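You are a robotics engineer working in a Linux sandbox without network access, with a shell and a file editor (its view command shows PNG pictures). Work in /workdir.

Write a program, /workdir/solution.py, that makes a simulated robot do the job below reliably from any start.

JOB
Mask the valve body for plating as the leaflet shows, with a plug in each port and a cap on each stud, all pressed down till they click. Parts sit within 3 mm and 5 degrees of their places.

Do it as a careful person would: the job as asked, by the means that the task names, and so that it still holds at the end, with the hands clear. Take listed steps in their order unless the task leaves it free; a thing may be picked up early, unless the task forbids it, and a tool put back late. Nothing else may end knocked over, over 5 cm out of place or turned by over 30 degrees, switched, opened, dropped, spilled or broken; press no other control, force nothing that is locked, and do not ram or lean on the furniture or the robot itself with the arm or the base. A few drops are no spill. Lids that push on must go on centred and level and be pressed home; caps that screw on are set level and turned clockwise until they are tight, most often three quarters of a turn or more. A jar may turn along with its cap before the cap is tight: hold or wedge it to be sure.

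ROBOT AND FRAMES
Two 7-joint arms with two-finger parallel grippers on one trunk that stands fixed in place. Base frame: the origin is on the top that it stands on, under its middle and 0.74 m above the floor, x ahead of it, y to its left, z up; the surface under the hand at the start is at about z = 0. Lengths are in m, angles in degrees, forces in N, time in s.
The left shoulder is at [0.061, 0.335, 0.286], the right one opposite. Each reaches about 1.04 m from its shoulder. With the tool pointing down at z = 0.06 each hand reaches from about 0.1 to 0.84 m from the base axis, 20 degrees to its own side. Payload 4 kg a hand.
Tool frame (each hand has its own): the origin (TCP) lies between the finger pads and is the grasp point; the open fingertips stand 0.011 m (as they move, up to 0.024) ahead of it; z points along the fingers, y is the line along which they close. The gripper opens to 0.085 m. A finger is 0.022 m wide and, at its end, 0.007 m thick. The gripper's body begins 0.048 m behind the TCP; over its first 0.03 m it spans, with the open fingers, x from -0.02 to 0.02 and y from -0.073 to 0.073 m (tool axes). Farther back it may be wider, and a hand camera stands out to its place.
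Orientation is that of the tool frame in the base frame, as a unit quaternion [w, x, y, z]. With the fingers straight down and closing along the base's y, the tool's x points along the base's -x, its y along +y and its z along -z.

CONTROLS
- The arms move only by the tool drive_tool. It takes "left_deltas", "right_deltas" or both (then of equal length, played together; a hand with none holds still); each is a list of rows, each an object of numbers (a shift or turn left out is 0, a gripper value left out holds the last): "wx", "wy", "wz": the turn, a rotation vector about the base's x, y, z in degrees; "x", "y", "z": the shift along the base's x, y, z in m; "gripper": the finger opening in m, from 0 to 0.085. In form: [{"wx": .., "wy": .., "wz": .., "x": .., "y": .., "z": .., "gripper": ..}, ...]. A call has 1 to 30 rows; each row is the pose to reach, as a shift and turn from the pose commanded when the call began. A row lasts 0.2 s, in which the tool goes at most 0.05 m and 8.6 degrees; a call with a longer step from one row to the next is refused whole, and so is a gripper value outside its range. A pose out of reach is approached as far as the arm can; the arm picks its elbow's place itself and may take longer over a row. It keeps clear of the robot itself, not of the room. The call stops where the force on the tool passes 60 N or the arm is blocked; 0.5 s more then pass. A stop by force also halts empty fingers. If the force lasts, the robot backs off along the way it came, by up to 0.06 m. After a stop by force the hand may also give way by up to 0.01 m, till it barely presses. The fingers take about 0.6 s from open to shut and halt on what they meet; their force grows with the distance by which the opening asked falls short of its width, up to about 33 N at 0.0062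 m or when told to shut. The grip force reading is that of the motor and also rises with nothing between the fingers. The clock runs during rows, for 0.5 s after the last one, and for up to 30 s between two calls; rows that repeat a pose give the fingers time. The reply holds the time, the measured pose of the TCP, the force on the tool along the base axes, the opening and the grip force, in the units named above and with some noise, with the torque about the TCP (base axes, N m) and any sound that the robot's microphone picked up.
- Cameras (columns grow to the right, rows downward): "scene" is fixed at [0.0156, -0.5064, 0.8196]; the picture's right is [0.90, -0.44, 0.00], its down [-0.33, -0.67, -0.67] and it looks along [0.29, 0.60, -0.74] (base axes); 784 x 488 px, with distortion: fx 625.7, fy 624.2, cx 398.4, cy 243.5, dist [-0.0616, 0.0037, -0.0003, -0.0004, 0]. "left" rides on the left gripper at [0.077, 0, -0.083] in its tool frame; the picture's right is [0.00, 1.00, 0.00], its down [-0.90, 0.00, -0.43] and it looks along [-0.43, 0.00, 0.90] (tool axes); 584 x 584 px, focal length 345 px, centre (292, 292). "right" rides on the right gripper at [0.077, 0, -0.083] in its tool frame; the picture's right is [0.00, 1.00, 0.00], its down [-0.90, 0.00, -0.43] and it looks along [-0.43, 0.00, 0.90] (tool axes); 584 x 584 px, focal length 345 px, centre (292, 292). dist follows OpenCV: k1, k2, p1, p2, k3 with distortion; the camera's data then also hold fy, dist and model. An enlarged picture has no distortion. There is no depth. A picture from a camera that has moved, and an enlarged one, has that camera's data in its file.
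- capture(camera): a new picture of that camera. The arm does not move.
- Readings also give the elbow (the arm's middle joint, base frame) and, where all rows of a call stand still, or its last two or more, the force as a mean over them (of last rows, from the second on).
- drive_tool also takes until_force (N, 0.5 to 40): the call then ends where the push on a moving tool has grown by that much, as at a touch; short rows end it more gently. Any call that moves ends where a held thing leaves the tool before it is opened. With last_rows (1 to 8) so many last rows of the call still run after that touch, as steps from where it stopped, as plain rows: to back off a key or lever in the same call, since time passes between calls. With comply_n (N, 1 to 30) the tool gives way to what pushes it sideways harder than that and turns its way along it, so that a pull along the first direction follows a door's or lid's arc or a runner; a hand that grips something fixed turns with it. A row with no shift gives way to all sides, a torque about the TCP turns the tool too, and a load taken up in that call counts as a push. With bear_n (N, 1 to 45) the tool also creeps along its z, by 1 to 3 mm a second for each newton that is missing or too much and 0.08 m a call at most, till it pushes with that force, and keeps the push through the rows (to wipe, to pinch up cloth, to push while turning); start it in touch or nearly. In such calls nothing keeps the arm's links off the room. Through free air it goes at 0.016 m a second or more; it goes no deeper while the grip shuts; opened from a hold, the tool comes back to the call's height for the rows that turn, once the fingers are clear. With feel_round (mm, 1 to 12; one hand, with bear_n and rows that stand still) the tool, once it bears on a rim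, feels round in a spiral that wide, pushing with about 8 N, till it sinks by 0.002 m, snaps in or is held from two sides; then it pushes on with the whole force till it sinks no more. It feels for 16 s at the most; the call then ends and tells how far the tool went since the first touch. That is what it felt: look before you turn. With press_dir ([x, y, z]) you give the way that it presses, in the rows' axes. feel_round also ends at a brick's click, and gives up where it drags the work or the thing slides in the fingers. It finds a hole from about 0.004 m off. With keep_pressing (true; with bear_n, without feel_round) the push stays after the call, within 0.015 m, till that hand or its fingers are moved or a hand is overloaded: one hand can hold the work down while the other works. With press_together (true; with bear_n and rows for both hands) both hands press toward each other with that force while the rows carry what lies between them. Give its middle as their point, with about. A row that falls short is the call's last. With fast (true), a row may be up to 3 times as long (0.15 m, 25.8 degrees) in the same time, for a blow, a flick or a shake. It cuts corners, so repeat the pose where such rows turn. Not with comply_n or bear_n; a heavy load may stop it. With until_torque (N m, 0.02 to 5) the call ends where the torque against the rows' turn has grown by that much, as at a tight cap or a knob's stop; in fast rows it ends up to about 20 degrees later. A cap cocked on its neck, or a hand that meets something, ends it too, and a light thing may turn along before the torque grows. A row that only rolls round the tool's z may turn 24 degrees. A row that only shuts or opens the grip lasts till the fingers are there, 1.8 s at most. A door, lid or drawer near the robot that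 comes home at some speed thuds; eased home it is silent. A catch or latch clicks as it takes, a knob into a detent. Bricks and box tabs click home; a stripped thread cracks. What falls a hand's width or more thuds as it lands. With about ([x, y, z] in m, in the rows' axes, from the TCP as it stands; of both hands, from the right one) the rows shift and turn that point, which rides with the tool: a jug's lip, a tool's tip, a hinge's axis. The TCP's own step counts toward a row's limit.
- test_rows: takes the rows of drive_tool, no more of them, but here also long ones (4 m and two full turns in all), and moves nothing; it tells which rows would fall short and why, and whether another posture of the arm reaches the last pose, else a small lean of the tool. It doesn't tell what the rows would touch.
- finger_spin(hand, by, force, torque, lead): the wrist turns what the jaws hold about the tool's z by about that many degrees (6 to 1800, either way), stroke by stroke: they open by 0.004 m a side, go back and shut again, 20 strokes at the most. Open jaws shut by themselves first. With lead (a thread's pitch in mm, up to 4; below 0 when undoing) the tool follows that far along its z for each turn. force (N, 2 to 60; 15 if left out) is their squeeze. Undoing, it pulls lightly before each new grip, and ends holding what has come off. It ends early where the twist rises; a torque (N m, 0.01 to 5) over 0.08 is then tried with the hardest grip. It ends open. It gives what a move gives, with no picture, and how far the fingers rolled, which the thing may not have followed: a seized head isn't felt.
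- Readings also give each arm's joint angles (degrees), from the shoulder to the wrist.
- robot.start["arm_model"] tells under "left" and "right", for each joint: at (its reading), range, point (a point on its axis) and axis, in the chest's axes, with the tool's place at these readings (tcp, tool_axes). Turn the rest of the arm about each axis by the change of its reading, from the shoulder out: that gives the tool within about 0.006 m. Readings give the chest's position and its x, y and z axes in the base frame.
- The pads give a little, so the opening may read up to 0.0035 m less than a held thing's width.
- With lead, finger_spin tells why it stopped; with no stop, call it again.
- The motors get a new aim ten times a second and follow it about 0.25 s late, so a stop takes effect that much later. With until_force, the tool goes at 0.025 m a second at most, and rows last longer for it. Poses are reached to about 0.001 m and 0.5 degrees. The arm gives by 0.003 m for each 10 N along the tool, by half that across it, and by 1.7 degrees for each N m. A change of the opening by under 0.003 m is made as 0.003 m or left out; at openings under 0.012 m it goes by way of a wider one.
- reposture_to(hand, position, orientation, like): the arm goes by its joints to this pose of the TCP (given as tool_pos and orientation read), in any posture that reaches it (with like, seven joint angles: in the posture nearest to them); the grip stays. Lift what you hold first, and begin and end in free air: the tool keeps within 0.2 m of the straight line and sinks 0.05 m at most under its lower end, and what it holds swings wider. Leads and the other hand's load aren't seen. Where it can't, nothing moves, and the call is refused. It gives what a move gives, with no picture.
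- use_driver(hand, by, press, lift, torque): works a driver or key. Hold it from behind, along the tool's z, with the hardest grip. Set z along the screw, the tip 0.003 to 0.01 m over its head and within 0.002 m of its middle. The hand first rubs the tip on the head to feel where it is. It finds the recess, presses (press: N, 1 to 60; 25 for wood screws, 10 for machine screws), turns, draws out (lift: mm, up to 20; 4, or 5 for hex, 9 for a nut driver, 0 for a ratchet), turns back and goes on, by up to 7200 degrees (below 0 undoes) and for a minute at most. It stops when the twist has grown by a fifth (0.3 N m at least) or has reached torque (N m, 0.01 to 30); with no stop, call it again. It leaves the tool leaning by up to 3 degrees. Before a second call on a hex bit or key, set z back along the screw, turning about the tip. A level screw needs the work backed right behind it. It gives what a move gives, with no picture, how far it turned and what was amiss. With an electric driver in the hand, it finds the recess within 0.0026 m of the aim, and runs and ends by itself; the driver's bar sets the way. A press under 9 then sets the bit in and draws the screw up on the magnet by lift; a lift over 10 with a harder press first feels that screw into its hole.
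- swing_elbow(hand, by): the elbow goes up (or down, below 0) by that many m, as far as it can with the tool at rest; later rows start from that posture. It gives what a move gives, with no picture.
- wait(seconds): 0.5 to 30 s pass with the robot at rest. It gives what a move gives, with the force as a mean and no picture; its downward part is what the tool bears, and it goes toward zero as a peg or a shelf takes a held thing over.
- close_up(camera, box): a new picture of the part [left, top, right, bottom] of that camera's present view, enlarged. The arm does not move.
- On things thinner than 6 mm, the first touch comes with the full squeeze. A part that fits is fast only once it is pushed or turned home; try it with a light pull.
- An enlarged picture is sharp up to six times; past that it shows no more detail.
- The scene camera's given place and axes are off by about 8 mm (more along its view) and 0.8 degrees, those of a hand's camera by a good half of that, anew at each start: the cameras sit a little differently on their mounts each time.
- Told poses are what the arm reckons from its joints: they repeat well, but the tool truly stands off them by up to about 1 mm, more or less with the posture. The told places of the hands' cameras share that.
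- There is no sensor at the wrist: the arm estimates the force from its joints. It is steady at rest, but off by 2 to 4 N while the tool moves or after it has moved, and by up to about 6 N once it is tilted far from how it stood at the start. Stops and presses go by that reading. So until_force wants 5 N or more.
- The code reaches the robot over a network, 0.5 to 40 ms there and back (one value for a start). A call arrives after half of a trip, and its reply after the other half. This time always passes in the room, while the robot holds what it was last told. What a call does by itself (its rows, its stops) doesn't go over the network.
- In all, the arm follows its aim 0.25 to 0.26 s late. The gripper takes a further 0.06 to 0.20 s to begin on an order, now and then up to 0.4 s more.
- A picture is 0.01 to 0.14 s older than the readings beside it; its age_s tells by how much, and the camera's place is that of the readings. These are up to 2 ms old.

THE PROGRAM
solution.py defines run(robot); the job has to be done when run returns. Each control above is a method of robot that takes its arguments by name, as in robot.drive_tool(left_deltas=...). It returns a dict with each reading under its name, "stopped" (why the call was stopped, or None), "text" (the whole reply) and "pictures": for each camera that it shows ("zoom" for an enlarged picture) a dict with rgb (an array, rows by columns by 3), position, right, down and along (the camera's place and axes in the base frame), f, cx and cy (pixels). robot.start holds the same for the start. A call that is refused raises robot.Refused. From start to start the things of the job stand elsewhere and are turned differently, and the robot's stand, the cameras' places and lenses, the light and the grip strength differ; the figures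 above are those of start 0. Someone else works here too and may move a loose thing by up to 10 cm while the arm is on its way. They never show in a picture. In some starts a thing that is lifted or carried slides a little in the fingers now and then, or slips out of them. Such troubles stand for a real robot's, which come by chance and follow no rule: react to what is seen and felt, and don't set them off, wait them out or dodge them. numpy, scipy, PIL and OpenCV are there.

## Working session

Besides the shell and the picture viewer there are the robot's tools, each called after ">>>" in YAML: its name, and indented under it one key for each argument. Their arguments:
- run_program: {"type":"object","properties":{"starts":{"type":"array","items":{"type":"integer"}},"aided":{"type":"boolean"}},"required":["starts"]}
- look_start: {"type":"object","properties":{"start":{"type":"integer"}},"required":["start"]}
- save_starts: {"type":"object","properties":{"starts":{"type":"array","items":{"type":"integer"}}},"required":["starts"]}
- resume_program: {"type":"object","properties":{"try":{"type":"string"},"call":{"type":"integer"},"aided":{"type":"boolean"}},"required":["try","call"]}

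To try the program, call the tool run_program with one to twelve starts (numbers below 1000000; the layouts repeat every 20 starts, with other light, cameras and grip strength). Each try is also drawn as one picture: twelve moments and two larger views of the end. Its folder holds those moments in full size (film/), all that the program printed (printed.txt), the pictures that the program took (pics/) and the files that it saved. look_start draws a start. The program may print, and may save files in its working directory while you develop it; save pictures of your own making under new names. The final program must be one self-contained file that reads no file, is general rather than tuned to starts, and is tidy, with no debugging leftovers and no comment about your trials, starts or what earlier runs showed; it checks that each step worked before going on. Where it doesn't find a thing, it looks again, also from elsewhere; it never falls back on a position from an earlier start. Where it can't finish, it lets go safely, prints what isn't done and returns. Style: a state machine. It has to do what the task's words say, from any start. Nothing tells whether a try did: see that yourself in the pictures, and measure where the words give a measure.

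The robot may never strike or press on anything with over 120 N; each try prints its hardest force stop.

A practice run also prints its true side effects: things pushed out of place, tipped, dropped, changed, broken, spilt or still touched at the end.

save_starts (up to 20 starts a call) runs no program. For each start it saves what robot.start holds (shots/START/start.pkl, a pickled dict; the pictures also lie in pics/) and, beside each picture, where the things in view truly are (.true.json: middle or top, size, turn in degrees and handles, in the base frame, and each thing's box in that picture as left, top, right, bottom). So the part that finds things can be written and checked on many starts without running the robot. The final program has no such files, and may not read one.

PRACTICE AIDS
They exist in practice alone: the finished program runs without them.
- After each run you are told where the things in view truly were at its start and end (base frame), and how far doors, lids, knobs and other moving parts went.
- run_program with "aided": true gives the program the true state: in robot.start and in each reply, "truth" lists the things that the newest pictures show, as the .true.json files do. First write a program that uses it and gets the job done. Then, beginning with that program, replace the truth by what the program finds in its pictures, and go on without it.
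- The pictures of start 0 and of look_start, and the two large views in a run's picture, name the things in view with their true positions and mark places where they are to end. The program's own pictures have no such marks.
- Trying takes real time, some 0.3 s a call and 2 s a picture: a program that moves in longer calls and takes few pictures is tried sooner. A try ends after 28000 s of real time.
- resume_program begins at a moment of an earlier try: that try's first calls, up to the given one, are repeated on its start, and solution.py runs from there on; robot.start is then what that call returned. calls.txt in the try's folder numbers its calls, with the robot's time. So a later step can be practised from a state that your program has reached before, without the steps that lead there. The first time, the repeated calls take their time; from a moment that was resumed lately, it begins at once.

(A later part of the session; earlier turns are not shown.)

```bash
cd /workdir && cat dev/src/c_room.py dev/src/d_hands.py dev/src/e_plan.py
```

```text
# ---------------------------------------------------------------- the room

# The mast's foot, bracket, plate and pole, and the columns of the arms.
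ROBOT_SOLIDS = [rod((0, 0, 0), (0, 0, 0.045), 0.049), box((-0.04, -0.032, 0), (0.04, 0.032, 0.09)),
                box((-0.1, -0.028, 0.085), (0.076, 0.028, 0.112)), rod((-0.022, 0, 0.085), (-0.2, 0, 0.7), 0.02),
                rod((0.06, 0.33, 0), (0.06, 0.33, 0.75), 0.05), rod((0.06, -0.33, 0), (0.06, -0.33, 0.75), 0.05)]
TABLE_MIDDLE = np.array([0.27, 0.0, 0.0])
LEAFLET_WIDTH, LEAFLET_LEAN = 0.42, 28
LEAST_BOARD_HEIGHT, BOARD_HEIGHT, TRAY_HEIGHT, TRAY_LEAST_WIDTH = 14 * MM, 24 * MM, 38 * MM, 80 * MM
PEG_PITCH, PEG_RADIUS = 44 * MM, 4.5 * MM


def leaflet_solid(foot, right, left):
    """A slab that leans back from its foot, with these ends."""
    return box((0, right, 0), (0.2, left, 0.31)).moved(foot @ Pose(np.zeros(3), turn([0, LEAFLET_LEAN, 0])))


def find_leaflet(views):
    """The leaflet from its foot, the nearest long and crisp step from the table up to white, or None."""
    corner, shape, window = np.array([0.3, -0.48]), (300, 960), int(LEAFLET_WIDTH / MM)
    steps = np.zeros(shape, np.float32)
    for view in views:
        brightness, shown = level_map(view, view.brightness, 0.0, corner, shape)
        saturation, _ = level_map(view, view.hsv[..., 1], 0.0, corner, shape)
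        plain = 1 - grown(np.uint8((saturation > 0.25) | ~shown), 4)
        rise = gaussian_filter1d(brightness, 1.5, axis=0, order=1)
        crisp = np.minimum(rise, rise - gaussian_filter1d(rise, 5, axis=0))
        steps = np.maximum(steps, np.clip(crisp / 0.015 - 0.5, 0, 1) * plain)
    best = (0.0, None)
    for slope in np.linspace(-0.35, 0.35, 141):
        shear = np.float32([[1, 0, 0], [slope, 1, -slope * shape[1] / 2]])
        straight = cv2.warpAffine(steps, shear, shape[::-1], flags=cv2.INTER_LINEAR | cv2.WARP_INVERSE_MAP)
        for row, scores in enumerate(cv2.blur(straight, (window, 1), borderType=cv2.BORDER_CONSTANT)):
            merit = scores.max() + 1 - row / shape[0]
            if scores.max() > 0.35 and merit > best[0]:
                middles = corner[1] + np.flatnonzero(scores > scores.max() - 0.02) * MM
                foot = flat_pose(corner[0] + row * MM, 0, -np.degrees(np.arctan(slope)))
                best = merit, leaflet_solid(foot, middles[0] - LEAFLET_WIDTH / 2, middles[-1] + LEAFLET_WIDTH / 2)
    return best[1]


class Room:
    """What is known of the leaflet and the valve body, and which of its sites are masked."""

    def __init__(self):
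        self.leaflet, self.valve, self.filled = None, None, set()

    def seated_parts(self):
        return [seated_part(self.valve, site) for site in self.filled]

    def backdrop(self):
        """The leaflet, and a wall a little behind its foot for what stands to either side of it."""
        if self.leaflet is None:
            return []
        return [self.leaflet, Solid(self.leaflet.pose.shifted([0.06, 0, 0]), self.leaflet.half + [0, 0.6, 0])]

    def solids(self):
        solids = ROBOT_SOLIDS + self.backdrop()
        if self.valve is not None:
            studs = [rod(place, place + CAP.stroke * UP, STUD_RADIUS) for kind, place in SITES if kind is CAP]
            solids += [solid.moved(self.valve) for solid in [box((*-VALVE_HALF, -VALVE_TOP), (*VALVE_HALF, 0))] + studs]
            solids += [solid for part in self.seated_parts() for solid in part.solids]
        return solids

    def hide_backdrop(self, view):
        view.hidden |= view.silhouette([solid.surface(0.05) for solid in self.backdrop()])

    def spot_valve(self, view):
        """Follows the valve body if a view shows it elsewhere; tells whether it shows it at all."""
        seen = search_valve(view)
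        if seen is not None and (self.valve is None or not seen.is_near(self.valve, 3 * MM, 4)):
            self.valve = seen
        return seen is not None

    def measure_valve(self, view, filled):
        """Takes the valve body's exact pose from a near view; tells whether three ports fitted."""
        valve, matches = fit_valve(view, self.valve, filled)
        if np.sum(matches > 0.45) >= 3:
            self.valve = valve
        return np.sum(matches > 0.45) >= 3

    def loose_patches(self, view, colour, height, *parts):
        """The patches of a colour in a view from above, but for the seated parts and the given ones."""
        known = view.silhouette([piece for part in [*self.seated_parts(), *parts] for piece in part.pieces])
        return patches(view, view.mask(colour) * (grown(known, 3) + view.hidden == 0), height)

    def spots(self, view, kind):
        """Where a view from above shows something that may be a loose part of this kind."""
        trays = [board for board in self.loose_patches(view, "wood", TRAY_HEIGHT)
                 if 2 * board.half[1] > TRAY_LEAST_WIDTH]
        return [patch.pose.at for patch in self.loose_patches(view, kind.colour, 2 * kind.rest_height)
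                if 7 * MM < patch.half[0] < 48 * MM and 4 * MM < patch.half[1] < 28 * MM
                and all(tray.distance(patch.pose.at) > 0 for tray in trays)]

    def boards(self, view, part):
        """The wooden things in a view from above. A part that rests on one shows how high it is."""
        solids, points = [], np.vstack([solid.surface(3 * MM) for solid in part.solids])
        for board in self.loose_patches(view, "wood", BOARD_HEIGHT, part):
            (length, width, _), base = board.half, board.pose.raised(-BOARD_HEIGHT / 2)
            over = np.all(np.abs(base.inward(points)[:, :2]) < board.half[:2] - 3 * MM, axis=1)
            height = max(LEAST_BOARD_HEIGHT, points[over, 2].min(initial=BOARD_HEIGHT))
            if 2 * width > TRAY_LEAST_WIDTH:
                height = TRAY_HEIGHT
            solids.append(box((-length, -width, 0), (length, width, height)).moved(base))
            solids += [rod((x, 0, 0), (x, 0, BOARD_HEIGHT), PEG_RADIUS).moved(base) for x in (-PEG_PITCH, 0, PEG_PITCH)]
        return solids

    def other_parts(self, view, part):
        return [patch for kind in KINDS for patch in self.loose_patches(view, kind.colour, 2 * kind.radius, part)]


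# ---------------------------------------------------------------- the arms

SIDES = {"left": 1, "right": -1}
SHOULDER = np.array([0.06, 0.33, 0.286])
UPPER_ARM, FOREARM, WRIST_LENGTH = 0.42, 0.315, 0.309
JOINT_LIMITS, LEAST_BEND = np.array([172, 124, 172, 144, 172, 115, 170]), 15


class Setback(Exception):
    """A step didn't work out."""


def oriented(yaw, lean=(0, 0, 0)):
    """The axes of a tool that points down, is turned by yaw and then leaned by a rotation vector."""
    return turn(lean) @ turn(yaw * UP) @ DOWN


def looking_from(eye, yaw, tilt):
    """The tool pose that puts the camera there, with the fingers tilted toward the camera's side."""
    axes = turn(yaw * UP) @ oriented(0, [0, tilt, 0])
    return Pose(eye - axes @ CAMERA_MOUNT.at, axes)


def yaw_and_lean(axes):
    hinge = np.cross(-UP, axes[:, 2])
    lean = hinge * angle_between(-UP, axes[:, 2]) / max(np.linalg.norm(hinge), 1e-9)
    return bearing((turn(-lean) @ axes @ DOWN)[:, 0]), lean


class Hand:
    """One arm with its gripper and camera. Both hands share the newest readings.

    barred holds poses that the hand has failed to reach or to grasp from, so as to try others.
    """

    def __init__(self, robot, name, readings):
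        self.robot, self.name, self.side, self.readings = robot, name, SIDES[name], readings
        self.camera = Camera()
        self.other = None
        self.barred = []
        self.heard_click = False

    def read(self, key):
        return self.readings[f"{self.name}_{key}"]

    @property
    def pose(self):
        w, x, y, z = self.read("orientation")
        return Pose(np.array(self.read("tool_pos")), Rotation.from_quat([x, y, z, w]).as_matrix())

    @property
    def width(self):
        return self.read("gripper_width")

    @property
    def holds(self):
        return self.width > 5 * MM and self.read("grasp_force") > 8

    def joints(self, pose):
        """The joint angles that reach a pose with the elbow up."""
        mirror = np.diag([1, self.side, 1])
        wrist = mirror @ pose.backed(WRIST_LENGTH).at - SHOULDER
        bend = np.arccos(np.clip((wrist @ wrist - UPPER_ARM ** 2 - FOREARM ** 2) / (2 * UPPER_ARM * FOREARM), -1, 1))
        lift = np.degrees(np.arctan2(np.hypot(*wrist[:2]), wrist[2])
                          - np.arctan2(FOREARM * np.sin(bend), UPPER_ARM + FOREARM * np.cos(bend)))
        forearm = turn(bearing(wrist) * UP) @ turn([0, lift + np.degrees(bend), 0])
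        tool = forearm.T @ mirror @ pose.axes @ mirror @ turn(180 * UP)
        roll = (bearing(tool[:, 2]) + 90) % 180 - 90
        tool = turn(-roll * UP) @ tool
        pitch = np.degrees(np.arctan2(tool[0, 2], tool[2, 2]))
        return np.array([-bearing(wrist), lift, 0, np.degrees(bend), roll, pitch, bearing(tool[1, 1::-1])])

    def is_in_range(self, pose):
        joints = self.joints(pose)
        return np.all(np.abs(joints) < JOINT_LIMITS) and joints[3] > LEAST_BEND

    def can_reach(self, *poses):
        return all(self.is_in_range(pose) and not any(pose.is_near(barred, 6 * MM, 8) for barred in self.barred)
                   for pose in poses)

    def easy_yaw(self, pose):
        """The yaw at which the last joint is in the middle of its range."""
        return bearing(pose.backed(WRIST_LENGTH).at - SHOULDER * [1, self.side, 1]) + 180 * self.side

    def path(self, ways, step, angle_step):
        """Poses in short steps through the ways, turning so that the last joint keeps in range."""
        at, (yaw, lean) = self.pose.at, yaw_and_lean(self.pose.axes)
        yaw = nearest_turn(yaw, self.easy_yaw(self.pose) - self.side * self.read("joint angles")[6])
        poses = []
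        for way in ways:
            next_yaw, next_lean = yaw_and_lean(way.axes)
            next_yaw = nearest_turn(next_yaw, self.easy_yaw(way))
            swing = np.linalg.norm([*(next_lean - lean), next_yaw - yaw])
            count = int(max(np.linalg.norm(way.at - at) / step, swing / angle_step)) + 1
            poses += [Pose(at + (way.at - at) * share,
                           oriented(yaw + (next_yaw - yaw) * share, lean + (next_lean - lean) * share))
                      for share in np.arange(1, count + 1) / count]
            at, yaw, lean = way.at, next_yaw, next_lean
        return poses

    def deltas(self, poses, start, width=None):
        rows = [dict(zip(("x", "y", "z", "wx", "wy", "wz"), np.r_[
            pose.at - start.at, Rotation.from_matrix(pose.axes @ start.axes.T).as_rotvec(degrees=True)
        ].tolist())) for pose in poses]
        if width is not None:
            rows[0]["gripper"] = float(width)
        return {f"{self.name}_deltas": rows}

    def way_is_open(self, *ways):
        """Whether the robot itself finds the straight lines through these poses within reach."""
        reply = self.robot.test_rows(**self.deltas(self.path(ways, 0.05, 20), self.pose))
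        return "every row is in reach" in reply["text"]

    def drive(self, poses, start, width=None, **options):
        try:
            reply = self.robot.drive_tool(**self.deltas(poses, start, width), **options)
        except self.robot.Refused as refusal:
            raise Setback(f"the {self.name} hand's move was refused: {refusal}") from None
        self.readings.update(reply)
        self.heard_click |= any(line.startswith("heard") and ("snap" in line or "click" in line)
                                for line in reply["text"].splitlines())
        return reply

    def go(self, *ways, width=None):
        """Goes along straight lines through free air."""
        poses, start = self.path(ways, 0.04, 7) + [ways[-1]], self.pose
        for first in range(0, len(poses), 30):
            reply = self.drive(poses[first:first + 30], start, width)
            if reply["stopped"] or "out of reach" in reply["text"]:
                self.barred.append(ways[-1])
                raise Setback(f"the {self.name} hand didn't get through: {reply['stopped'] or 'out of reach'}")
            start = poses[first:first + 30][-1]

    def feel_toward(self, goal, step=5 * MM, force=10):
        """Goes slowly toward a pose and stops at a touch; tells whether it touched anything."""
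        poses, start = self.path([goal], step, 2) + [goal], self.pose
        for first in range(0, len(poses), 30):
            if self.drive(poses[first:first + 30], start, until_force=force)["stopped"]:
                return True
            start = poses[first:first + 30][-1]
        return False

    def close_in(self, goal):
        """Goes the last stretch along the fingers, slowly and exactly, with nothing to be touched."""
        for pose in (goal.backed(0.03), goal):
            self.feel_toward(pose)
            if not self.pose.is_near(pose, 2.5 * MM, 3):
                self.barred.append(goal)
                raise Setback(f"something is in the {self.name} hand's way")
            if not self.pose.is_near(pose, 0.8 * MM, 1):
                self.drive([pose] * 2, self.pose)

    def travel(self, goal):
        """Goes by the joints, in hops along the straight line with the elbow up; tells whether it got there."""
        for pose in self.path([goal], 0.3, 120):
            orientation = np.roll(Rotation.from_matrix(pose.axes).as_quat(), 1)
            try:
                reply = self.robot.reposture_to(
                    hand=self.name, position=pose.at.tolist(), orientation=orientation.tolist(),
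                    like=np.clip(self.joints(pose), -JOINT_LIMITS, JOINT_LIMITS).tolist())
            except self.robot.Refused:
                return False
            self.readings.update(reply)
            if reply["stopped"]:
                raise Setback(f"the {self.name} hand was stopped: {reply['stopped']}")
        return True

    def bear(self, force, **options):
        self.drive([self.pose] * 8, self.pose, bear_n=force, **options)

    def grip(self, width):
        self.drive([self.pose] * 2, self.pose, width)

    def look(self, at=None, reach=None):
        """A view; with a point, an enlarged one of what lies within reach of it."""
        if at is None:
            picture = self.robot.capture(camera=self.name)["pictures"][self.name]
        else:
            local = (self.pose @ CAMERA_MOUNT @ self.camera.offset).inward(at)
            half = int(np.clip(FOCAL_LENGTH * reach / local[2], 49, PICTURE_SIZE / 2))
            middle = np.clip(PICTURE_SIZE / 2 + FOCAL_LENGTH * local[:2] / local[2], half, PICTURE_SIZE - half)
            frame_box = [int(edge) for edge in (*(middle.round() - half), *(middle.round() + half))]
            picture = self.robot.close_up(camera=self.name, box=frame_box)["pictures"]["zoom"]
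        view = View(picture, self.camera, self.pose.at)
        for hand in (self, self.other):
            if np.linalg.norm(hand.pose.at - self.pose.at) < 0.2:
                view.hide_fingers(hand.pose, hand.width)
        return view


# ---------------------------------------------------------------- planning

APPROACH = 0.18
FLOOR_GAP, GOOD_BITE, FULL_BITE = 2.5 * MM, 3 * MM, 10 * MM
TAKE_GAP, RELEASE_GAP = 7 * MM, 4.5 * MM
# The gap between each open finger and the part, and what a narrow one adds to a grasp's cost.
GAPS = [(6 * MM, 0), (3.5 * MM, 1), (2 * MM, 2.5)]
DETOUR_COST = 8


def offer_pose(side):
    """Where a hand holds a part out to the other: from its own side, with the part's front end down."""
    lean = turn([0, 15, 0]) @ turn([25 * side, 0, 0])
    return Pose(np.array([0.3, 0.06 * side, 0.18]), lean @ frame([0, -side, 0], -UP))


def grip_from_behind(kind, spare=0.0):
    """A part as the pressing hand holds it, in that hand's frame."""
    return Part(kind, Pose((kind.back_grip + spare + tip_ahead(kind.back_width)) * UP, DOWN))


def lies_along(axis):
    """Whether a part with this axis in the tool frame points away from the hand, as it must to be pressed in."""
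    return -axis[2] > np.cos(np.radians(15))


def lies_across(axis):
    """Whether a part with this axis in the tool frame has its back end clear of the fingers and the camera."""
    return -axis[0] > np.cos(np.radians(30))


def take_pose(giver, held, width, most_spare=6):
    """Where the other hand can take a held part from behind, in the giver's frame, or None.

    Its fingers may end up to most_spare mm short of their usual place, to keep off the giver's.
    """
    if not lies_across(held.axis):
        return None
    kind, solids = held.kind, HAND_SOLIDS + finger_solids(width, -1) + finger_solids(width, 1)
    for spare in np.arange(most_spare + 1) * MM:
        front = Pose(held.pose.at, frame(held.axis, [0, -giver.side, 0]))
        pose = front @ grip_from_behind(kind, spare).pose.inverse()
        if all(is_clear(pose, kind.back_width + 2 * gap, solids, 0.5 * MM) for gap in (0, TAKE_GAP)):
            return pose if giver.other.is_in_range(offer_pose(giver.side) @ pose) else None
    return None


def seat_pose(hand, room, site, held):
    """The tool pose that seats a held part, with the camera over the ports if it can be, or None."""
    if angle_between(held.axis, -UP) > 20:
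        return None
    front, solids = seated_part(room.valve, site).pose.at, room.solids()
    ports = room.valve.outward(np.mean([place for _, place in SITES[:4]], axis=0))
    for swing in sorted(range(-180, 180, 15), key=abs):
        pose = (Pose(front, frame(UP, heading(bearing(ports - front) + swing)))
                @ Pose(held.pose.at, frame(held.axis, [1, 0, 0])).inverse())
        if hand.can_reach(pose, pose.raised(0.14)) and all(
                is_clear(pose.raised(height), held.kind.back_width + 2 * RELEASE_GAP, solids)
                for height in (0, 0.025, 0.05)):
            return pose
    return None


@dataclass
class Grasp:
    """width is that of the part between the pads, opening that of the fingers on their way to it."""
    tool: Pose
    width: float
    opening: float
    cost: float
    hand: Hand = None


@dataclass
class Pinch:
    """A place between the pads and the line they close along; they must reach least_bite past it."""
    middle: np.ndarray
    line: np.ndarray
    width: float
    least_bite: float
    cost: float


def pinches(part):
    """The ways to pinch a part: across it, or end to end. Askew is a last resort, as that turns it."""
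    if part.stands:
        lines = [heading(angle) for angle in range(0, 180, 15)]
    else:
        lines = [unit(np.cross(UP, part.axis))]
        for twist in range(-60, 61, 15):
            line = heading(bearing(part.axis) + twist)
            yield Pinch(part.middle, line, np.ptp(np.vstack(part.pieces) @ line), 0, 2 + abs(twist) / 4)
    for (rank, (along, width)), line in product(enumerate(part.kind.waists), lines):
        yield Pinch(part.pose.outward(along * UP), line, width, GOOD_BITE, rank)


def grasps(part):
    """Grasps from above, upright or leaning, that reach well past the part's axis but not the floor."""
    floor = part.lowest + FLOOR_GAP
    for pinch, facing, pitch, roll in product(pinches(part), (1, -1), (0, 12, -12, 24, -24), (0, 12, -12)):
        axes = frame(-UP, facing * np.cross(pinch.line, UP)) @ turn([roll, pitch, 0])
        for offset, (gap, gap_cost) in product(np.array([0, 4, -4, 7, -7]) * MM, GAPS):
            opening = pinch.width + 2 * gap
            droop = np.abs(axes[2, :2]) @ [PAD_HALF_WIDTH, opening / 2 + PAD_THICKNESS] + offset * axes[2, 0]
            deepest = min(FULL_BITE, (pinch.middle[2] - floor - droop) / -axes[2, 2])
            cost = pinch.cost + gap_cost + (abs(pitch) + abs(roll)) / 10 + (offset / (5 * MM)) ** 2
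            for rank, bite in enumerate(np.arange(deepest, pinch.least_bite, -3 * MM)):
                tool = Pose(pinch.middle - axes @ [offset, 0, tip_ahead(pinch.width) - bite], axes)
                yield Grasp(tool, pinch.width, opening, cost + 3 * rank + 3 * max(0, GOOD_BITE - bite) / MM)


def best_grasp(part, hands, room, site, obstacles):
    """The roomiest plain grasp, or None. One after which the part must be put down again costs more."""
    def least_cost(grasp):
        axis = part.axis @ grasp.tool.axes
        return grasp.cost + DETOUR_COST * (not lies_along(axis) and not lies_across(axis))

    pressers = [hand for hand in hands if seat_pose(hand, room, site, grip_from_behind(part.kind)) is not None]
    solids, best = sorted(room.solids() + obstacles, key=lambda solid: solid.distance(part.middle)), None
    for grasp in sorted(grasps(part), key=least_cost):
        tool = grasp.tool
        if best is not None and least_cost(grasp) >= best.cost:
            break
        if not (all(is_clear(tool.backed(distance), grasp.opening, solids) for distance in (0, 0.02, 0.05, 0.1))
                and is_clear(tool, grasp.width + 5 * MM, part.solids) and is_clear(tool, grasp.width, solids)):
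            continue
        held = part.moved(tool.inverse())
        tightness = sum(not is_clear(tool, grasp.opening, solids, spare * MM) for spare in (0.5, 1.5, 2.5))
        for rank, hand in enumerate(hands):
            if hand.can_reach(tool, tool.backed(APPROACH)):
                direct = (hand in pressers and lies_along(held.axis)
                          or hand.other in pressers and take_pose(hand, held, grasp.width, 3) is not None)
                cost = grasp.cost + tightness + 0.5 * rank + DETOUR_COST * (not direct)
                if best is None or cost < best.cost:
                    best = replace(grasp, cost=cost, hand=hand)
    return best


def resting_pose(hand, held, view, solids):
    """The tool pose that lays a held part on the roomiest piece of table in view, or None."""
    places = [TABLE_MIDDLE + [x, y, 10 * MM]
              for x, y in product(np.arange(-0.12, 0.13, 0.01), np.arange(-0.2, 0.21, 0.01))]
    places = np.array([place for place in places if view.shows(place + 0.04 * circle(8)).all()]).reshape(-1, 3)
    room_round = np.min([solid.distance(places) for solid in solids], axis=0)
    merits = np.minimum(room_round, 0.06) - 0.05 * np.linalg.norm(places - TABLE_MIDDLE, axis=1)
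    tilt = 45 if abs(held.axis[2]) > 0.7 else 0
    lowest_points = np.vstack(held.pieces + [gripper_points(round(hand.width / MM))[0]])
    for place, swing in product(places[np.argsort(-merits)[:60]], (45, -45, 90, -90, 0, 135, -135)):
        axes = turn((hand.easy_yaw(Pose(place, DOWN)) + swing) * UP) @ oriented(0, [0, -tilt, 0])
        pose = Pose(np.r_[(place - axes @ held.middle)[:2], 1.5 * MM - (lowest_points @ axes[2]).min()], axes)
        if hand.can_reach(pose, pose.raised(APPROACH)) and all(
                is_clear(pose.raised(height), hand.width + 2 * TAKE_GAP, solids, 5 * MM) for height in (0, 0.05, 0.1)):
            return pose
    return None
```

```bash
cd /workdir && cat dev/src/f_job.py
```

```text
# ---------------------------------------------------------------- the job

TRAVEL_HEIGHT, CLEAR_HEIGHT, OVERHEAD, SAFE_TIP_HEIGHT = 0.21, 0.28, 0.4, 78 * MM
# The left camera's places and tilts for a survey; the last ones serve when something is still missing.
SURVEY_EYES = [((0.36, 0.15, 0.45), 20), ((0.13, 0.19, 0.42), 25), ((0.36, 0.4, 0.45), 12), ((0.03, 0.11, 0.45), 25)]
# Swing from the easy yaw, tilt of the fingers, slant of the line of sight, and distance.
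CALIBRATION_EYES = [(-90, 25, 0, 0.2), (-90, 0, 17, 0.2), (0, 0, 17, 0.25), (90, 0, 17, 0.2)]
PRESS_FORCE, TAMP_FORCE = 32, 40
MOST_STEPS, MOST_SETBACKS, MOST_SURVEYS, MOST_PRESSES, MOST_VISITS = 250, 10, 4, 3, 2


class State(Enum):
    START = auto()
    SURVEY = auto()
    CALIBRATE = auto()
    CHOOSE = auto()
    INSPECT = auto()
    PLAN = auto()
    PICK = auto()
    HAND_OVER = auto()
    PUT_DOWN = auto()
    ALIGN = auto()
    PRESS = auto()
    CHECK = auto()
    TAMP = auto()
    RECOVER = auto()
    FINISH = auto()
    END = auto()


@dataclass(eq=False)
class Spot:
    """Where a loose part was seen, and how often a hand has gone there for it."""
    kind: Kind
    place: np.ndarray
    visits: int = 0


@dataclass
class Effort:
    """What the present site has taken so far."""
    setbacks: int = 0
    surveys: int = 0
    put_downs: int = 0
    presses: int = 0
    pressed_home: bool = False


class Job:
    """The state machine. Each state is the method of that name, and returns the next state."""

    def __init__(self, robot):
        readings = dict(robot.start)
        self.hands = left, right = [Hand(robot, name, readings) for name in SIDES]
        left.other, right.other = right, left
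        self.room, self.effort, self.spots, self.uncalibrated = Room(), Effort(), [], list(self.hands)
        self.hand = left                                # the hand at work
        self.spot = self.part = self.grasp = None       # the part to be picked
        self.views = []                                 # the views of it from above
        self.boards, self.other_parts = [], []          # what lies round it
        self.held = self.held_width = None              # the part in the hand's frame, and its width there
        self.seat = None                                # the tool pose that seats it

    @property
    def site(self):
        return min(set(range(len(SITES))) - self.room.filled)

    @property
    def kind(self):
        return SITES[self.site][0]

    def run(self):
        state, steps = State.START, 0
        while state is not State.END:
            steps += 1
            if steps > MOST_STEPS or self.effort.setbacks >= MOST_SETBACKS:
                state = State.FINISH
            try:
                state = getattr(self, state.name.lower())()
            except Setback as setback:
                print(f"{state.name}: {setback}")
                self.effort.setbacks += 1
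                state = State.RECOVER

    # ------------------------------------------------------------ getting about

    def is_free(self, hand, pose):
        return hand.can_reach(pose) and is_clear(pose, hand.width, self.room.solids(), 15 * MM)

    def bring(self, hand, goal):
        """Takes a hand to a pose in free air, by way of the table's middle if the straight way won't do."""
        if all(self.is_free(hand, pose) for pose in hand.path([goal], 0.06, 40)[:-1]) and hand.travel(goal):
            return
        hub = Pose(np.array([0.32, 0.16 * hand.side, 0.31]), DOWN)
        if not (hand.travel(Pose(hub.at, oriented(hand.easy_yaw(hub)))) and hand.travel(goal)):
            hand.barred.append(goal)
            raise Setback(f"the {hand.name} hand found no way")

    def withdraw(self, hand):
        """Draws a hand back along its fingers and up to where it may travel; upright, if the wrist needs that."""
        if hand.pose.at[2] < TRAVEL_HEIGHT + 0.05:
            back = hand.pose.backed(0.07)
            high = back.raised(max(0, TRAVEL_HEIGHT - back.at[2]))
            straightened = Pose(high.at, oriented(yaw_and_lean(high.axes)[0]))
            routes = (ways for ways in ([back, high], [back, straightened]) if hand.way_is_open(*ways))
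            hand.go(*next(routes, [straightened]))

    def park(self, hand):
        place = Pose(np.array([0.18, 0.63 * hand.side, 0.34]), DOWN)
        if apart(hand.pose.at, place.at) > 0.02:
            self.bring(hand, Pose(place.at, oriented(hand.easy_yaw(place))))

    def send(self, hand, goal):
        """Makes this the hand at work, with the other one out of its way."""
        self.park(hand.other)
        self.hand = hand
        self.bring(hand, goal)

    def hands_for(self, place):
        """Both hands, first the one on the place's side or, near the middle, the one at work."""
        return sorted(self.hands, key=lambda hand: -hand.side * place[1] - 0.15 * (hand is self.hand))

    # ------------------------------------------------------------ looking

    def look_down_on(self, place, hands):
        """A wide view from above a place; the valve body is followed in it."""
        for pull, hand, swing in product((0, 0.04, 0.08), hands, (0, 60, -60)):
            eye = np.r_[place[:2], OVERHEAD] + pull * heading(bearing(TABLE_MIDDLE - place))
            pose = looking_from(eye, hand.easy_yaw(Pose(eye, DOWN)) + swing, 12)
            if self.is_free(hand, pose):
                self.send(hand, pose)
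                view = hand.look()
                self.room.hide_backdrop(view)
                return view, self.room.spot_valve(view)
        raise Setback("no hand can look down on the place")

    def look_aslant(self, place):
        """An enlarged view of a place from a step aside, where least stands in the line of sight."""
        hand, solids = self.hand, self.room.solids()

        def merit(pose):
            sight = np.linspace(place, pose.outward(CAMERA_MOUNT.at), 40)[3:]
            return min(0.02, *(solid.distance(sight).min() for solid in solids)) - 0.02 * apart(pose.at, TABLE_MIDDLE)

        poses = [pose for pose in map(hand.pose.shifted, 0.1 * circle(8)) if self.is_free(hand, pose)]
        if not poses:
            raise Setback("there is no room for a second look")
        self.bring(hand, max(poses, key=merit))
        return hand.look(place, 0.05)

    def check_hold(self):
        if not self.hand.holds:
            raise Setback(f"the {self.kind.name} has slipped out")

    def measure_held(self, *lookers):
        """Finds how the part now sits in the fingers; returns the views."""
        hand = self.hand
        self.check_hold()
        expected = self.held.moved(hand.pose).squashed(hand.pose.axes[:, 1], hand.width / self.held_width)
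        views = [looker.look(expected.middle, 0.04) for looker in lookers]
        seen = fit_part(expected, views, gripped_like(expected))
        if seen.match < 0.3:
            raise Setback(f"the {self.kind.name} can't be made out in the fingers")
        self.held = seen.moved(hand.pose.inverse())
        return views

    def take_hold(self, hand, part, width):
        """Shuts the fingers on a part and checks that it is between them."""
        hand.grip(0)
        if not (hand.holds and 0.55 * width < hand.width < width + 4 * MM):
            hand.barred.append(hand.pose)
            raise Setback(f"the {hand.name} hand didn't get hold of the {part.kind.name}")
        held = part.moved(hand.pose.inverse())
        self.hand, self.held, self.held_width = hand, held.shifted(held.middle * [0, -1, 0]), width

    # ------------------------------------------------------------ states

    def start(self):
        for hand in sorted(self.hands, key=lambda each: -each.side * each.pose.at[1]):
            x, y, _ = hand.pose.at
            hand.go(Pose(np.array([min(x, 0.42), y, 0.36]), hand.pose.axes))
            self.park(hand)
        return State.SURVEY

    def survey(self):
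        """Looks over the table with both hands for the leaflet, the valve body and the loose parts."""
        room, views = self.room, []
        self.effort.surveys += 1
        if self.effort.surveys > MOST_SURVEYS:
            return State.FINISH
        for hand in (self.hand, self.hand.other):
            for eye, tilt in SURVEY_EYES[:2 if self.effort.surveys == 1 else None]:
                pose = looking_from(np.array(eye) * [1, hand.side, 1], 0, tilt)
                if self.is_free(hand, pose):
                    self.send(hand, pose)
                    views.append(hand.look())
        room.leaflet = find_leaflet(views) or room.leaflet
        for view in views:
            room.hide_backdrop(view)
        if room.leaflet is None or not (any(room.spot_valve(view) for view in views) or room.valve):
            return State.SURVEY
        self.spots = []
        for view, kind in product(views, KINDS):
            for place in room.spots(view, kind):
                if all(spot.kind is not kind or apart(spot.place, place) > 0.022 for spot in self.spots):
                    self.spots.append(Spot(kind, place))
        return State.CHOOSE

    def calibrate(self):
        """Calibrates a hand's camera from several views of the open ports."""
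        hand, sightings = self.hand if self.hand in self.uncalibrated else self.hand.other, []
        hand.camera.offset = Camera().offset
        for swing, tilt, slant, distance in CALIBRATION_EYES:
            target = self.room.valve.at
            yaw = hand.easy_yaw(Pose(target, DOWN)) + hand.side * swing
            sight = turn(yaw * UP) @ turn([0, -slant, 0]) @ UP
            poses = (looking_from(target + sight * (distance + more), yaw, tilt) for more in (0, 0.04, 0.08, 0.12))
            pose = next((pose for pose in poses if self.is_free(hand, pose)), None)
            if pose is not None:
                self.send(hand, pose)
                view = hand.look(target, 0.087)
                if self.room.spot_valve(view):
                    sightings.append((view, self.room.valve))
                else:
                    self.look_down_on(target, [hand])
        if len(sightings) < 2:
            self.room.valve = None
            raise Setback(f"the {hand.name} hand can't see the valve body from near by")
        valve, error = calibrate(hand.camera, sightings)
        if error > 0.45 * MM:
            raise Setback("the views of the valve body don't agree")
        self.room.valve = valve
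        self.uncalibrated.remove(hand)
        return State.CHOOSE

    def choose(self):
        """Chooses a part for the next site; those near the valve body go first, to make room."""
        if self.room.valve is None or self.room.leaflet is None:
            return State.SURVEY
        if self.uncalibrated:
            return State.CALIBRATE
        if len(self.room.filled) == len(SITES):
            return State.FINISH
        spots = [spot for spot in self.spots if spot.kind is self.kind and spot.visits < MOST_VISITS]
        if not spots:
            return State.SURVEY
        self.spot = min(spots, key=lambda spot: (spot.visits, apart(spot.place, self.room.valve.at)))
        self.spot.visits += 1
        return State.INSPECT

    def inspect(self):
        """Finds the chosen part's exact pose, and what lies round it."""
        spot = self.spot
        for _ in range(3):
            wide, _ = self.look_down_on(spot.place, self.hands_for(spot.place))
            places = [place for place in self.room.spots(wide, spot.kind) if apart(place, spot.place) < 0.14]
            if not places:
                self.spots.remove(spot)
                return State.CHOOSE
            before, spot.place = spot.place, min(places, key=lambda place: apart(place, spot.place))
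            if apart(before, spot.place) < 0.03:
                break
        self.views = [self.hand.look(spot.place, 0.05)]
        self.part = find_part(spot.kind, self.views[0], self.look_aslant(spot.place), spot.place)
        if self.part.match < 0.65:
            return State.CHOOSE
        self.boards, self.other_parts = self.room.boards(wide, self.part), self.room.other_parts(wide, self.part)
        return State.PLAN

    def plan(self):
        """Plans the grasp; where nothing else will do, the fingers may nudge other loose parts."""
        hands = self.hands_for(self.part.middle)
        self.grasp = best_grasp(self.part, hands, self.room, self.site, self.boards + self.other_parts)
        if self.grasp is None and self.spot.visits > 1:
            self.grasp = best_grasp(self.part, hands, self.room, self.site, self.boards)
        return State.CHOOSE if self.grasp is None else State.PICK

    def pick(self):
        """Takes the part, after a last look from just above it."""
        hand, tool, part = self.grasp.hand, self.grasp.tool, self.part
        self.send(hand, tool.backed(APPROACH))
        if not hand.way_is_open(tool):
            hand.barred.append(tool)
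            return State.PLAN
        hand.go(tool.backed(max(0.04, SAFE_TIP_HEIGHT - part.lowest)), width=self.grasp.opening)
        self.views.append(hand.look(part.middle, 0.04))
        seen = fit_part(part, self.views[-1:], as_high_as(part))
        if seen.match < 0.4 or apart(seen.middle, part.middle) > 4 * MM or angle_between(seen.axis, part.axis) > 8:
            raise Setback(f"the {part.kind.name} isn't where it was")
        if part.kind is CAP and not faces_right_way(part, self.views):
            hand.go(tool.backed(APPROACH))
            self.part = part.turned_round()
            return State.PLAN
        tool = tool.shifted(seen.middle - part.middle)
        hand.close_in(tool)
        self.take_hold(hand, seen, self.grasp.width)
        self.spots.remove(self.spot)
        hand.feel_toward(tool.backed(0.03), force=15)
        hand.go(tool.backed(APPROACH))
        self.check_hold()
        if seat_pose(hand, self.room, self.site, self.held) is not None:
            return State.ALIGN
        if (take_pose(hand, self.held, hand.width) is not None
                and seat_pose(hand.other, self.room, self.site, grip_from_behind(part.kind)) is not None):
            return State.HAND_OVER
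        return State.PUT_DOWN

    def hand_over(self):
        """The other hand takes the part from behind, with both cameras on it."""
        giver, taker, kind = self.hand, self.hand.other, self.kind

        def taking():
            pose = take_pose(giver, self.held, giver.width)
            if pose is None:
                raise Setback(f"the {kind.name} sits too badly in the fingers to be handed over")
            return giver.pose @ pose

        self.bring(giver, offer_pose(giver.side).backed(0.06))
        giver.go(offer_pose(giver.side))
        self.bring(taker, taking().backed(0.14))
        taker.go(taking().backed(0.045), width=kind.back_width + 2 * TAKE_GAP)
        _, from_behind = self.measure_held(giver, taker)
        if kind is CAP and shows_bore(self.held.moved(giver.pose), from_behind):
            raise Setback("the cap is held by its closed end")
        taker.close_in(taking())
        opening = self.held_width + 2 * TAKE_GAP
        self.take_hold(taker, self.held.moved(giver.pose), kind.back_width)
        giver.grip(opening)
        giver.go(giver.pose.backed(0.04))
        self.measure_held(giver, taker)
        self.withdraw(giver)
        self.park(giver)
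        self.effort.presses = 0
        return State.ALIGN

    def put_down(self):
        """Lays the part on a free piece of table, from where it can be taken the right way."""
        hand = self.hand
        self.effort.put_downs += 1
        view, _ = self.look_down_on(TABLE_MIDDLE, [hand])
        part = self.held.moved(hand.pose)
        pose = resting_pose(hand, self.held, view,
                            self.room.solids() + self.room.boards(view, part) + self.room.other_parts(view, part))
        if pose is None:
            raise Setback("there is no room to put the part down")
        self.bring(hand, pose.raised(APPROACH))
        hand.go(pose.raised(SAFE_TIP_HEIGHT))
        self.check_hold()
        hand.feel_toward(pose, force=8)
        hand.grip(self.held_width + 2 * TAKE_GAP)
        self.spots.append(Spot(self.held.kind, hand.pose.outward(self.held.middle)))
        self.held = None
        self.withdraw(hand)
        return State.CHOOSE if self.effort.put_downs < MOST_SETBACKS else State.FINISH

    def align(self):
        """Hovers over the site, and measures the valve body and the part from there."""
        hand, room = self.hand, self.room
        hover = SAFE_TIP_HEIGHT - VALVE_TOP + self.kind.sunk

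        def seating():
            pose = seat_pose(hand, room, self.site, self.held)
            if pose is None:
                raise Setback(f"the {hand.name} hand can't set the {self.kind.name} in")
            return pose

        for _ in range(3):
            seat = seating()
            self.bring(hand, seat.raised(0.14))
            hand.go(seat.raised(hover))
            found = room.measure_valve(hand.look(room.valve.at, 0.075), room.filled)
            if found:
                self.measure_held(hand)
                self.seat = seating()
                if self.seat.is_near(seat, 12 * MM, 12):
                    return State.PRESS
            self.withdraw(hand)
            if not found and not any(self.look_down_on(place, [hand])[1] for place in (room.valve.at, TABLE_MIDDLE)):
                break
        raise Setback("the valve body can't be made out")

    def press(self):
        """Sets the part in, feeling for the way if it meets a rim, and presses till it clicks."""
        hand, kind, seat = self.hand, self.kind, self.seat

        def on_rim():
            return hand.pose.at[2] - seat.at[2] > 0.6 * kind.stroke

        self.effort.presses += 1
        hand.heard_click = False
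        hand.feel_toward(seat.raised(kind.stroke + 6 * MM))
        touched = hand.feel_toward(seat.raised(-6 * MM), step=1.5 * MM, force=8)
        if touched and on_rim():
            hand.bear(PRESS_FORCE, feel_round=4)
        if not touched or on_rim():
            if self.effort.presses >= MOST_PRESSES:
                raise Setback(f"the {kind.name} doesn't go in")
            self.withdraw(hand)
            return State.ALIGN
        hand.bear(PRESS_FORCE)
        self.effort.pressed_home = hand.heard_click
        hand.grip(kind.back_width + 2 * RELEASE_GAP)
        self.held = None
        self.withdraw(hand)
        return State.CHECK

    def check(self):
        """Looks whether the part is in its site, and whether the earlier ones still are."""
        room, site = self.room, self.site
        view = self.hand.look(room.valve.at, 0.09)
        if not room.measure_valve(view, room.filled | {site}):
            self.look_down_on(room.valve.at, self.hands_for(room.valve.at))
            view = self.hand.look(room.valve.at, 0.09)
            room.measure_valve(view, room.filled | {site})
        shares = {each: covered(view, room.valve, each) for each in room.filled | {site}}
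        missing = {each for each, share in shares.items() if share is not None and share < (0.75 if each == site else 0.3)}
        if site not in missing and not self.effort.pressed_home:
            return State.TAMP
        room.filled = set(shares) - missing
        if missing:
            self.spots = []
            raise Setback("a part isn't in its site")
        self.effort = Effort()
        for hand in self.hands:
            hand.barred.clear()
        return State.CHOOSE

    def tamp(self):
        """Presses a part that stands in its site, but hasn't clicked, with the shut fingertips."""
        on_top = Part(self.kind, Pose((tip_ahead(0) + self.kind.length) * UP, DOWN))
        for hand in (self.hand, self.hand.other):
            pose = seat_pose(hand, self.room, self.site, on_top)
            if pose is not None:
                self.send(hand, pose.raised(0.12))
                hand.heard_click = False
                hand.go(pose.raised(0.03), width=0)
                hand.feel_toward(pose.raised(-4 * MM), step=2 * MM, force=8)
                hand.bear(TAMP_FORCE)
                self.effort.pressed_home = hand.heard_click or abs(hand.pose.at[2] - pose.at[2]) < 2.5 * MM
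                self.withdraw(hand)
                if self.effort.pressed_home:
                    return State.CHECK
        raise Setback(f"the {self.kind.name} doesn't click")

    def recover(self):
        """Gets both hands into free air, and goes on from what is then in them."""
        hand, lost = self.hand, self.held is not None and not self.hand.holds
        if lost:
            self.held, self.spots, self.effort.pressed_home = None, [], False
        over_site = lost and apart(hand.pose.at, seated_part(self.room.valve, self.site).middle) < 0.03
        for each in (hand.other, hand):
            if each.holds and (each is not hand or self.held is None):
                each.grip(min(each.width + 2 * TAKE_GAP, FULL_OPENING))
            self.withdraw(each)
        if self.held is not None:
            return State.PUT_DOWN
        return State.CHECK if over_site else State.CHOOSE

    def finish(self):
        """Sets down what is still held, takes both hands clear and tells what isn't done."""
        for hand in (self.hand.other, self.hand):
            try:
                if hand.holds:
                    hand.feel_toward(hand.pose.raised(-hand.pose.at[2]), force=8)
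                    hand.grip(min(hand.width + 2 * TAKE_GAP, FULL_OPENING))
                self.withdraw(hand)
                hand.go(hand.pose.raised(max(0, CLEAR_HEIGHT - hand.pose.at[2])))
            except Setback as setback:
                print(f"FINISH: {setback}")
        undone = [kind.name for site, (kind, _) in enumerate(SITES) if site not in self.room.filled]
        print(f"Not done: {', '.join(undone)}." if undone else "The valve body is masked.")
        return State.END


def run(robot):
    Job(robot).run()
```

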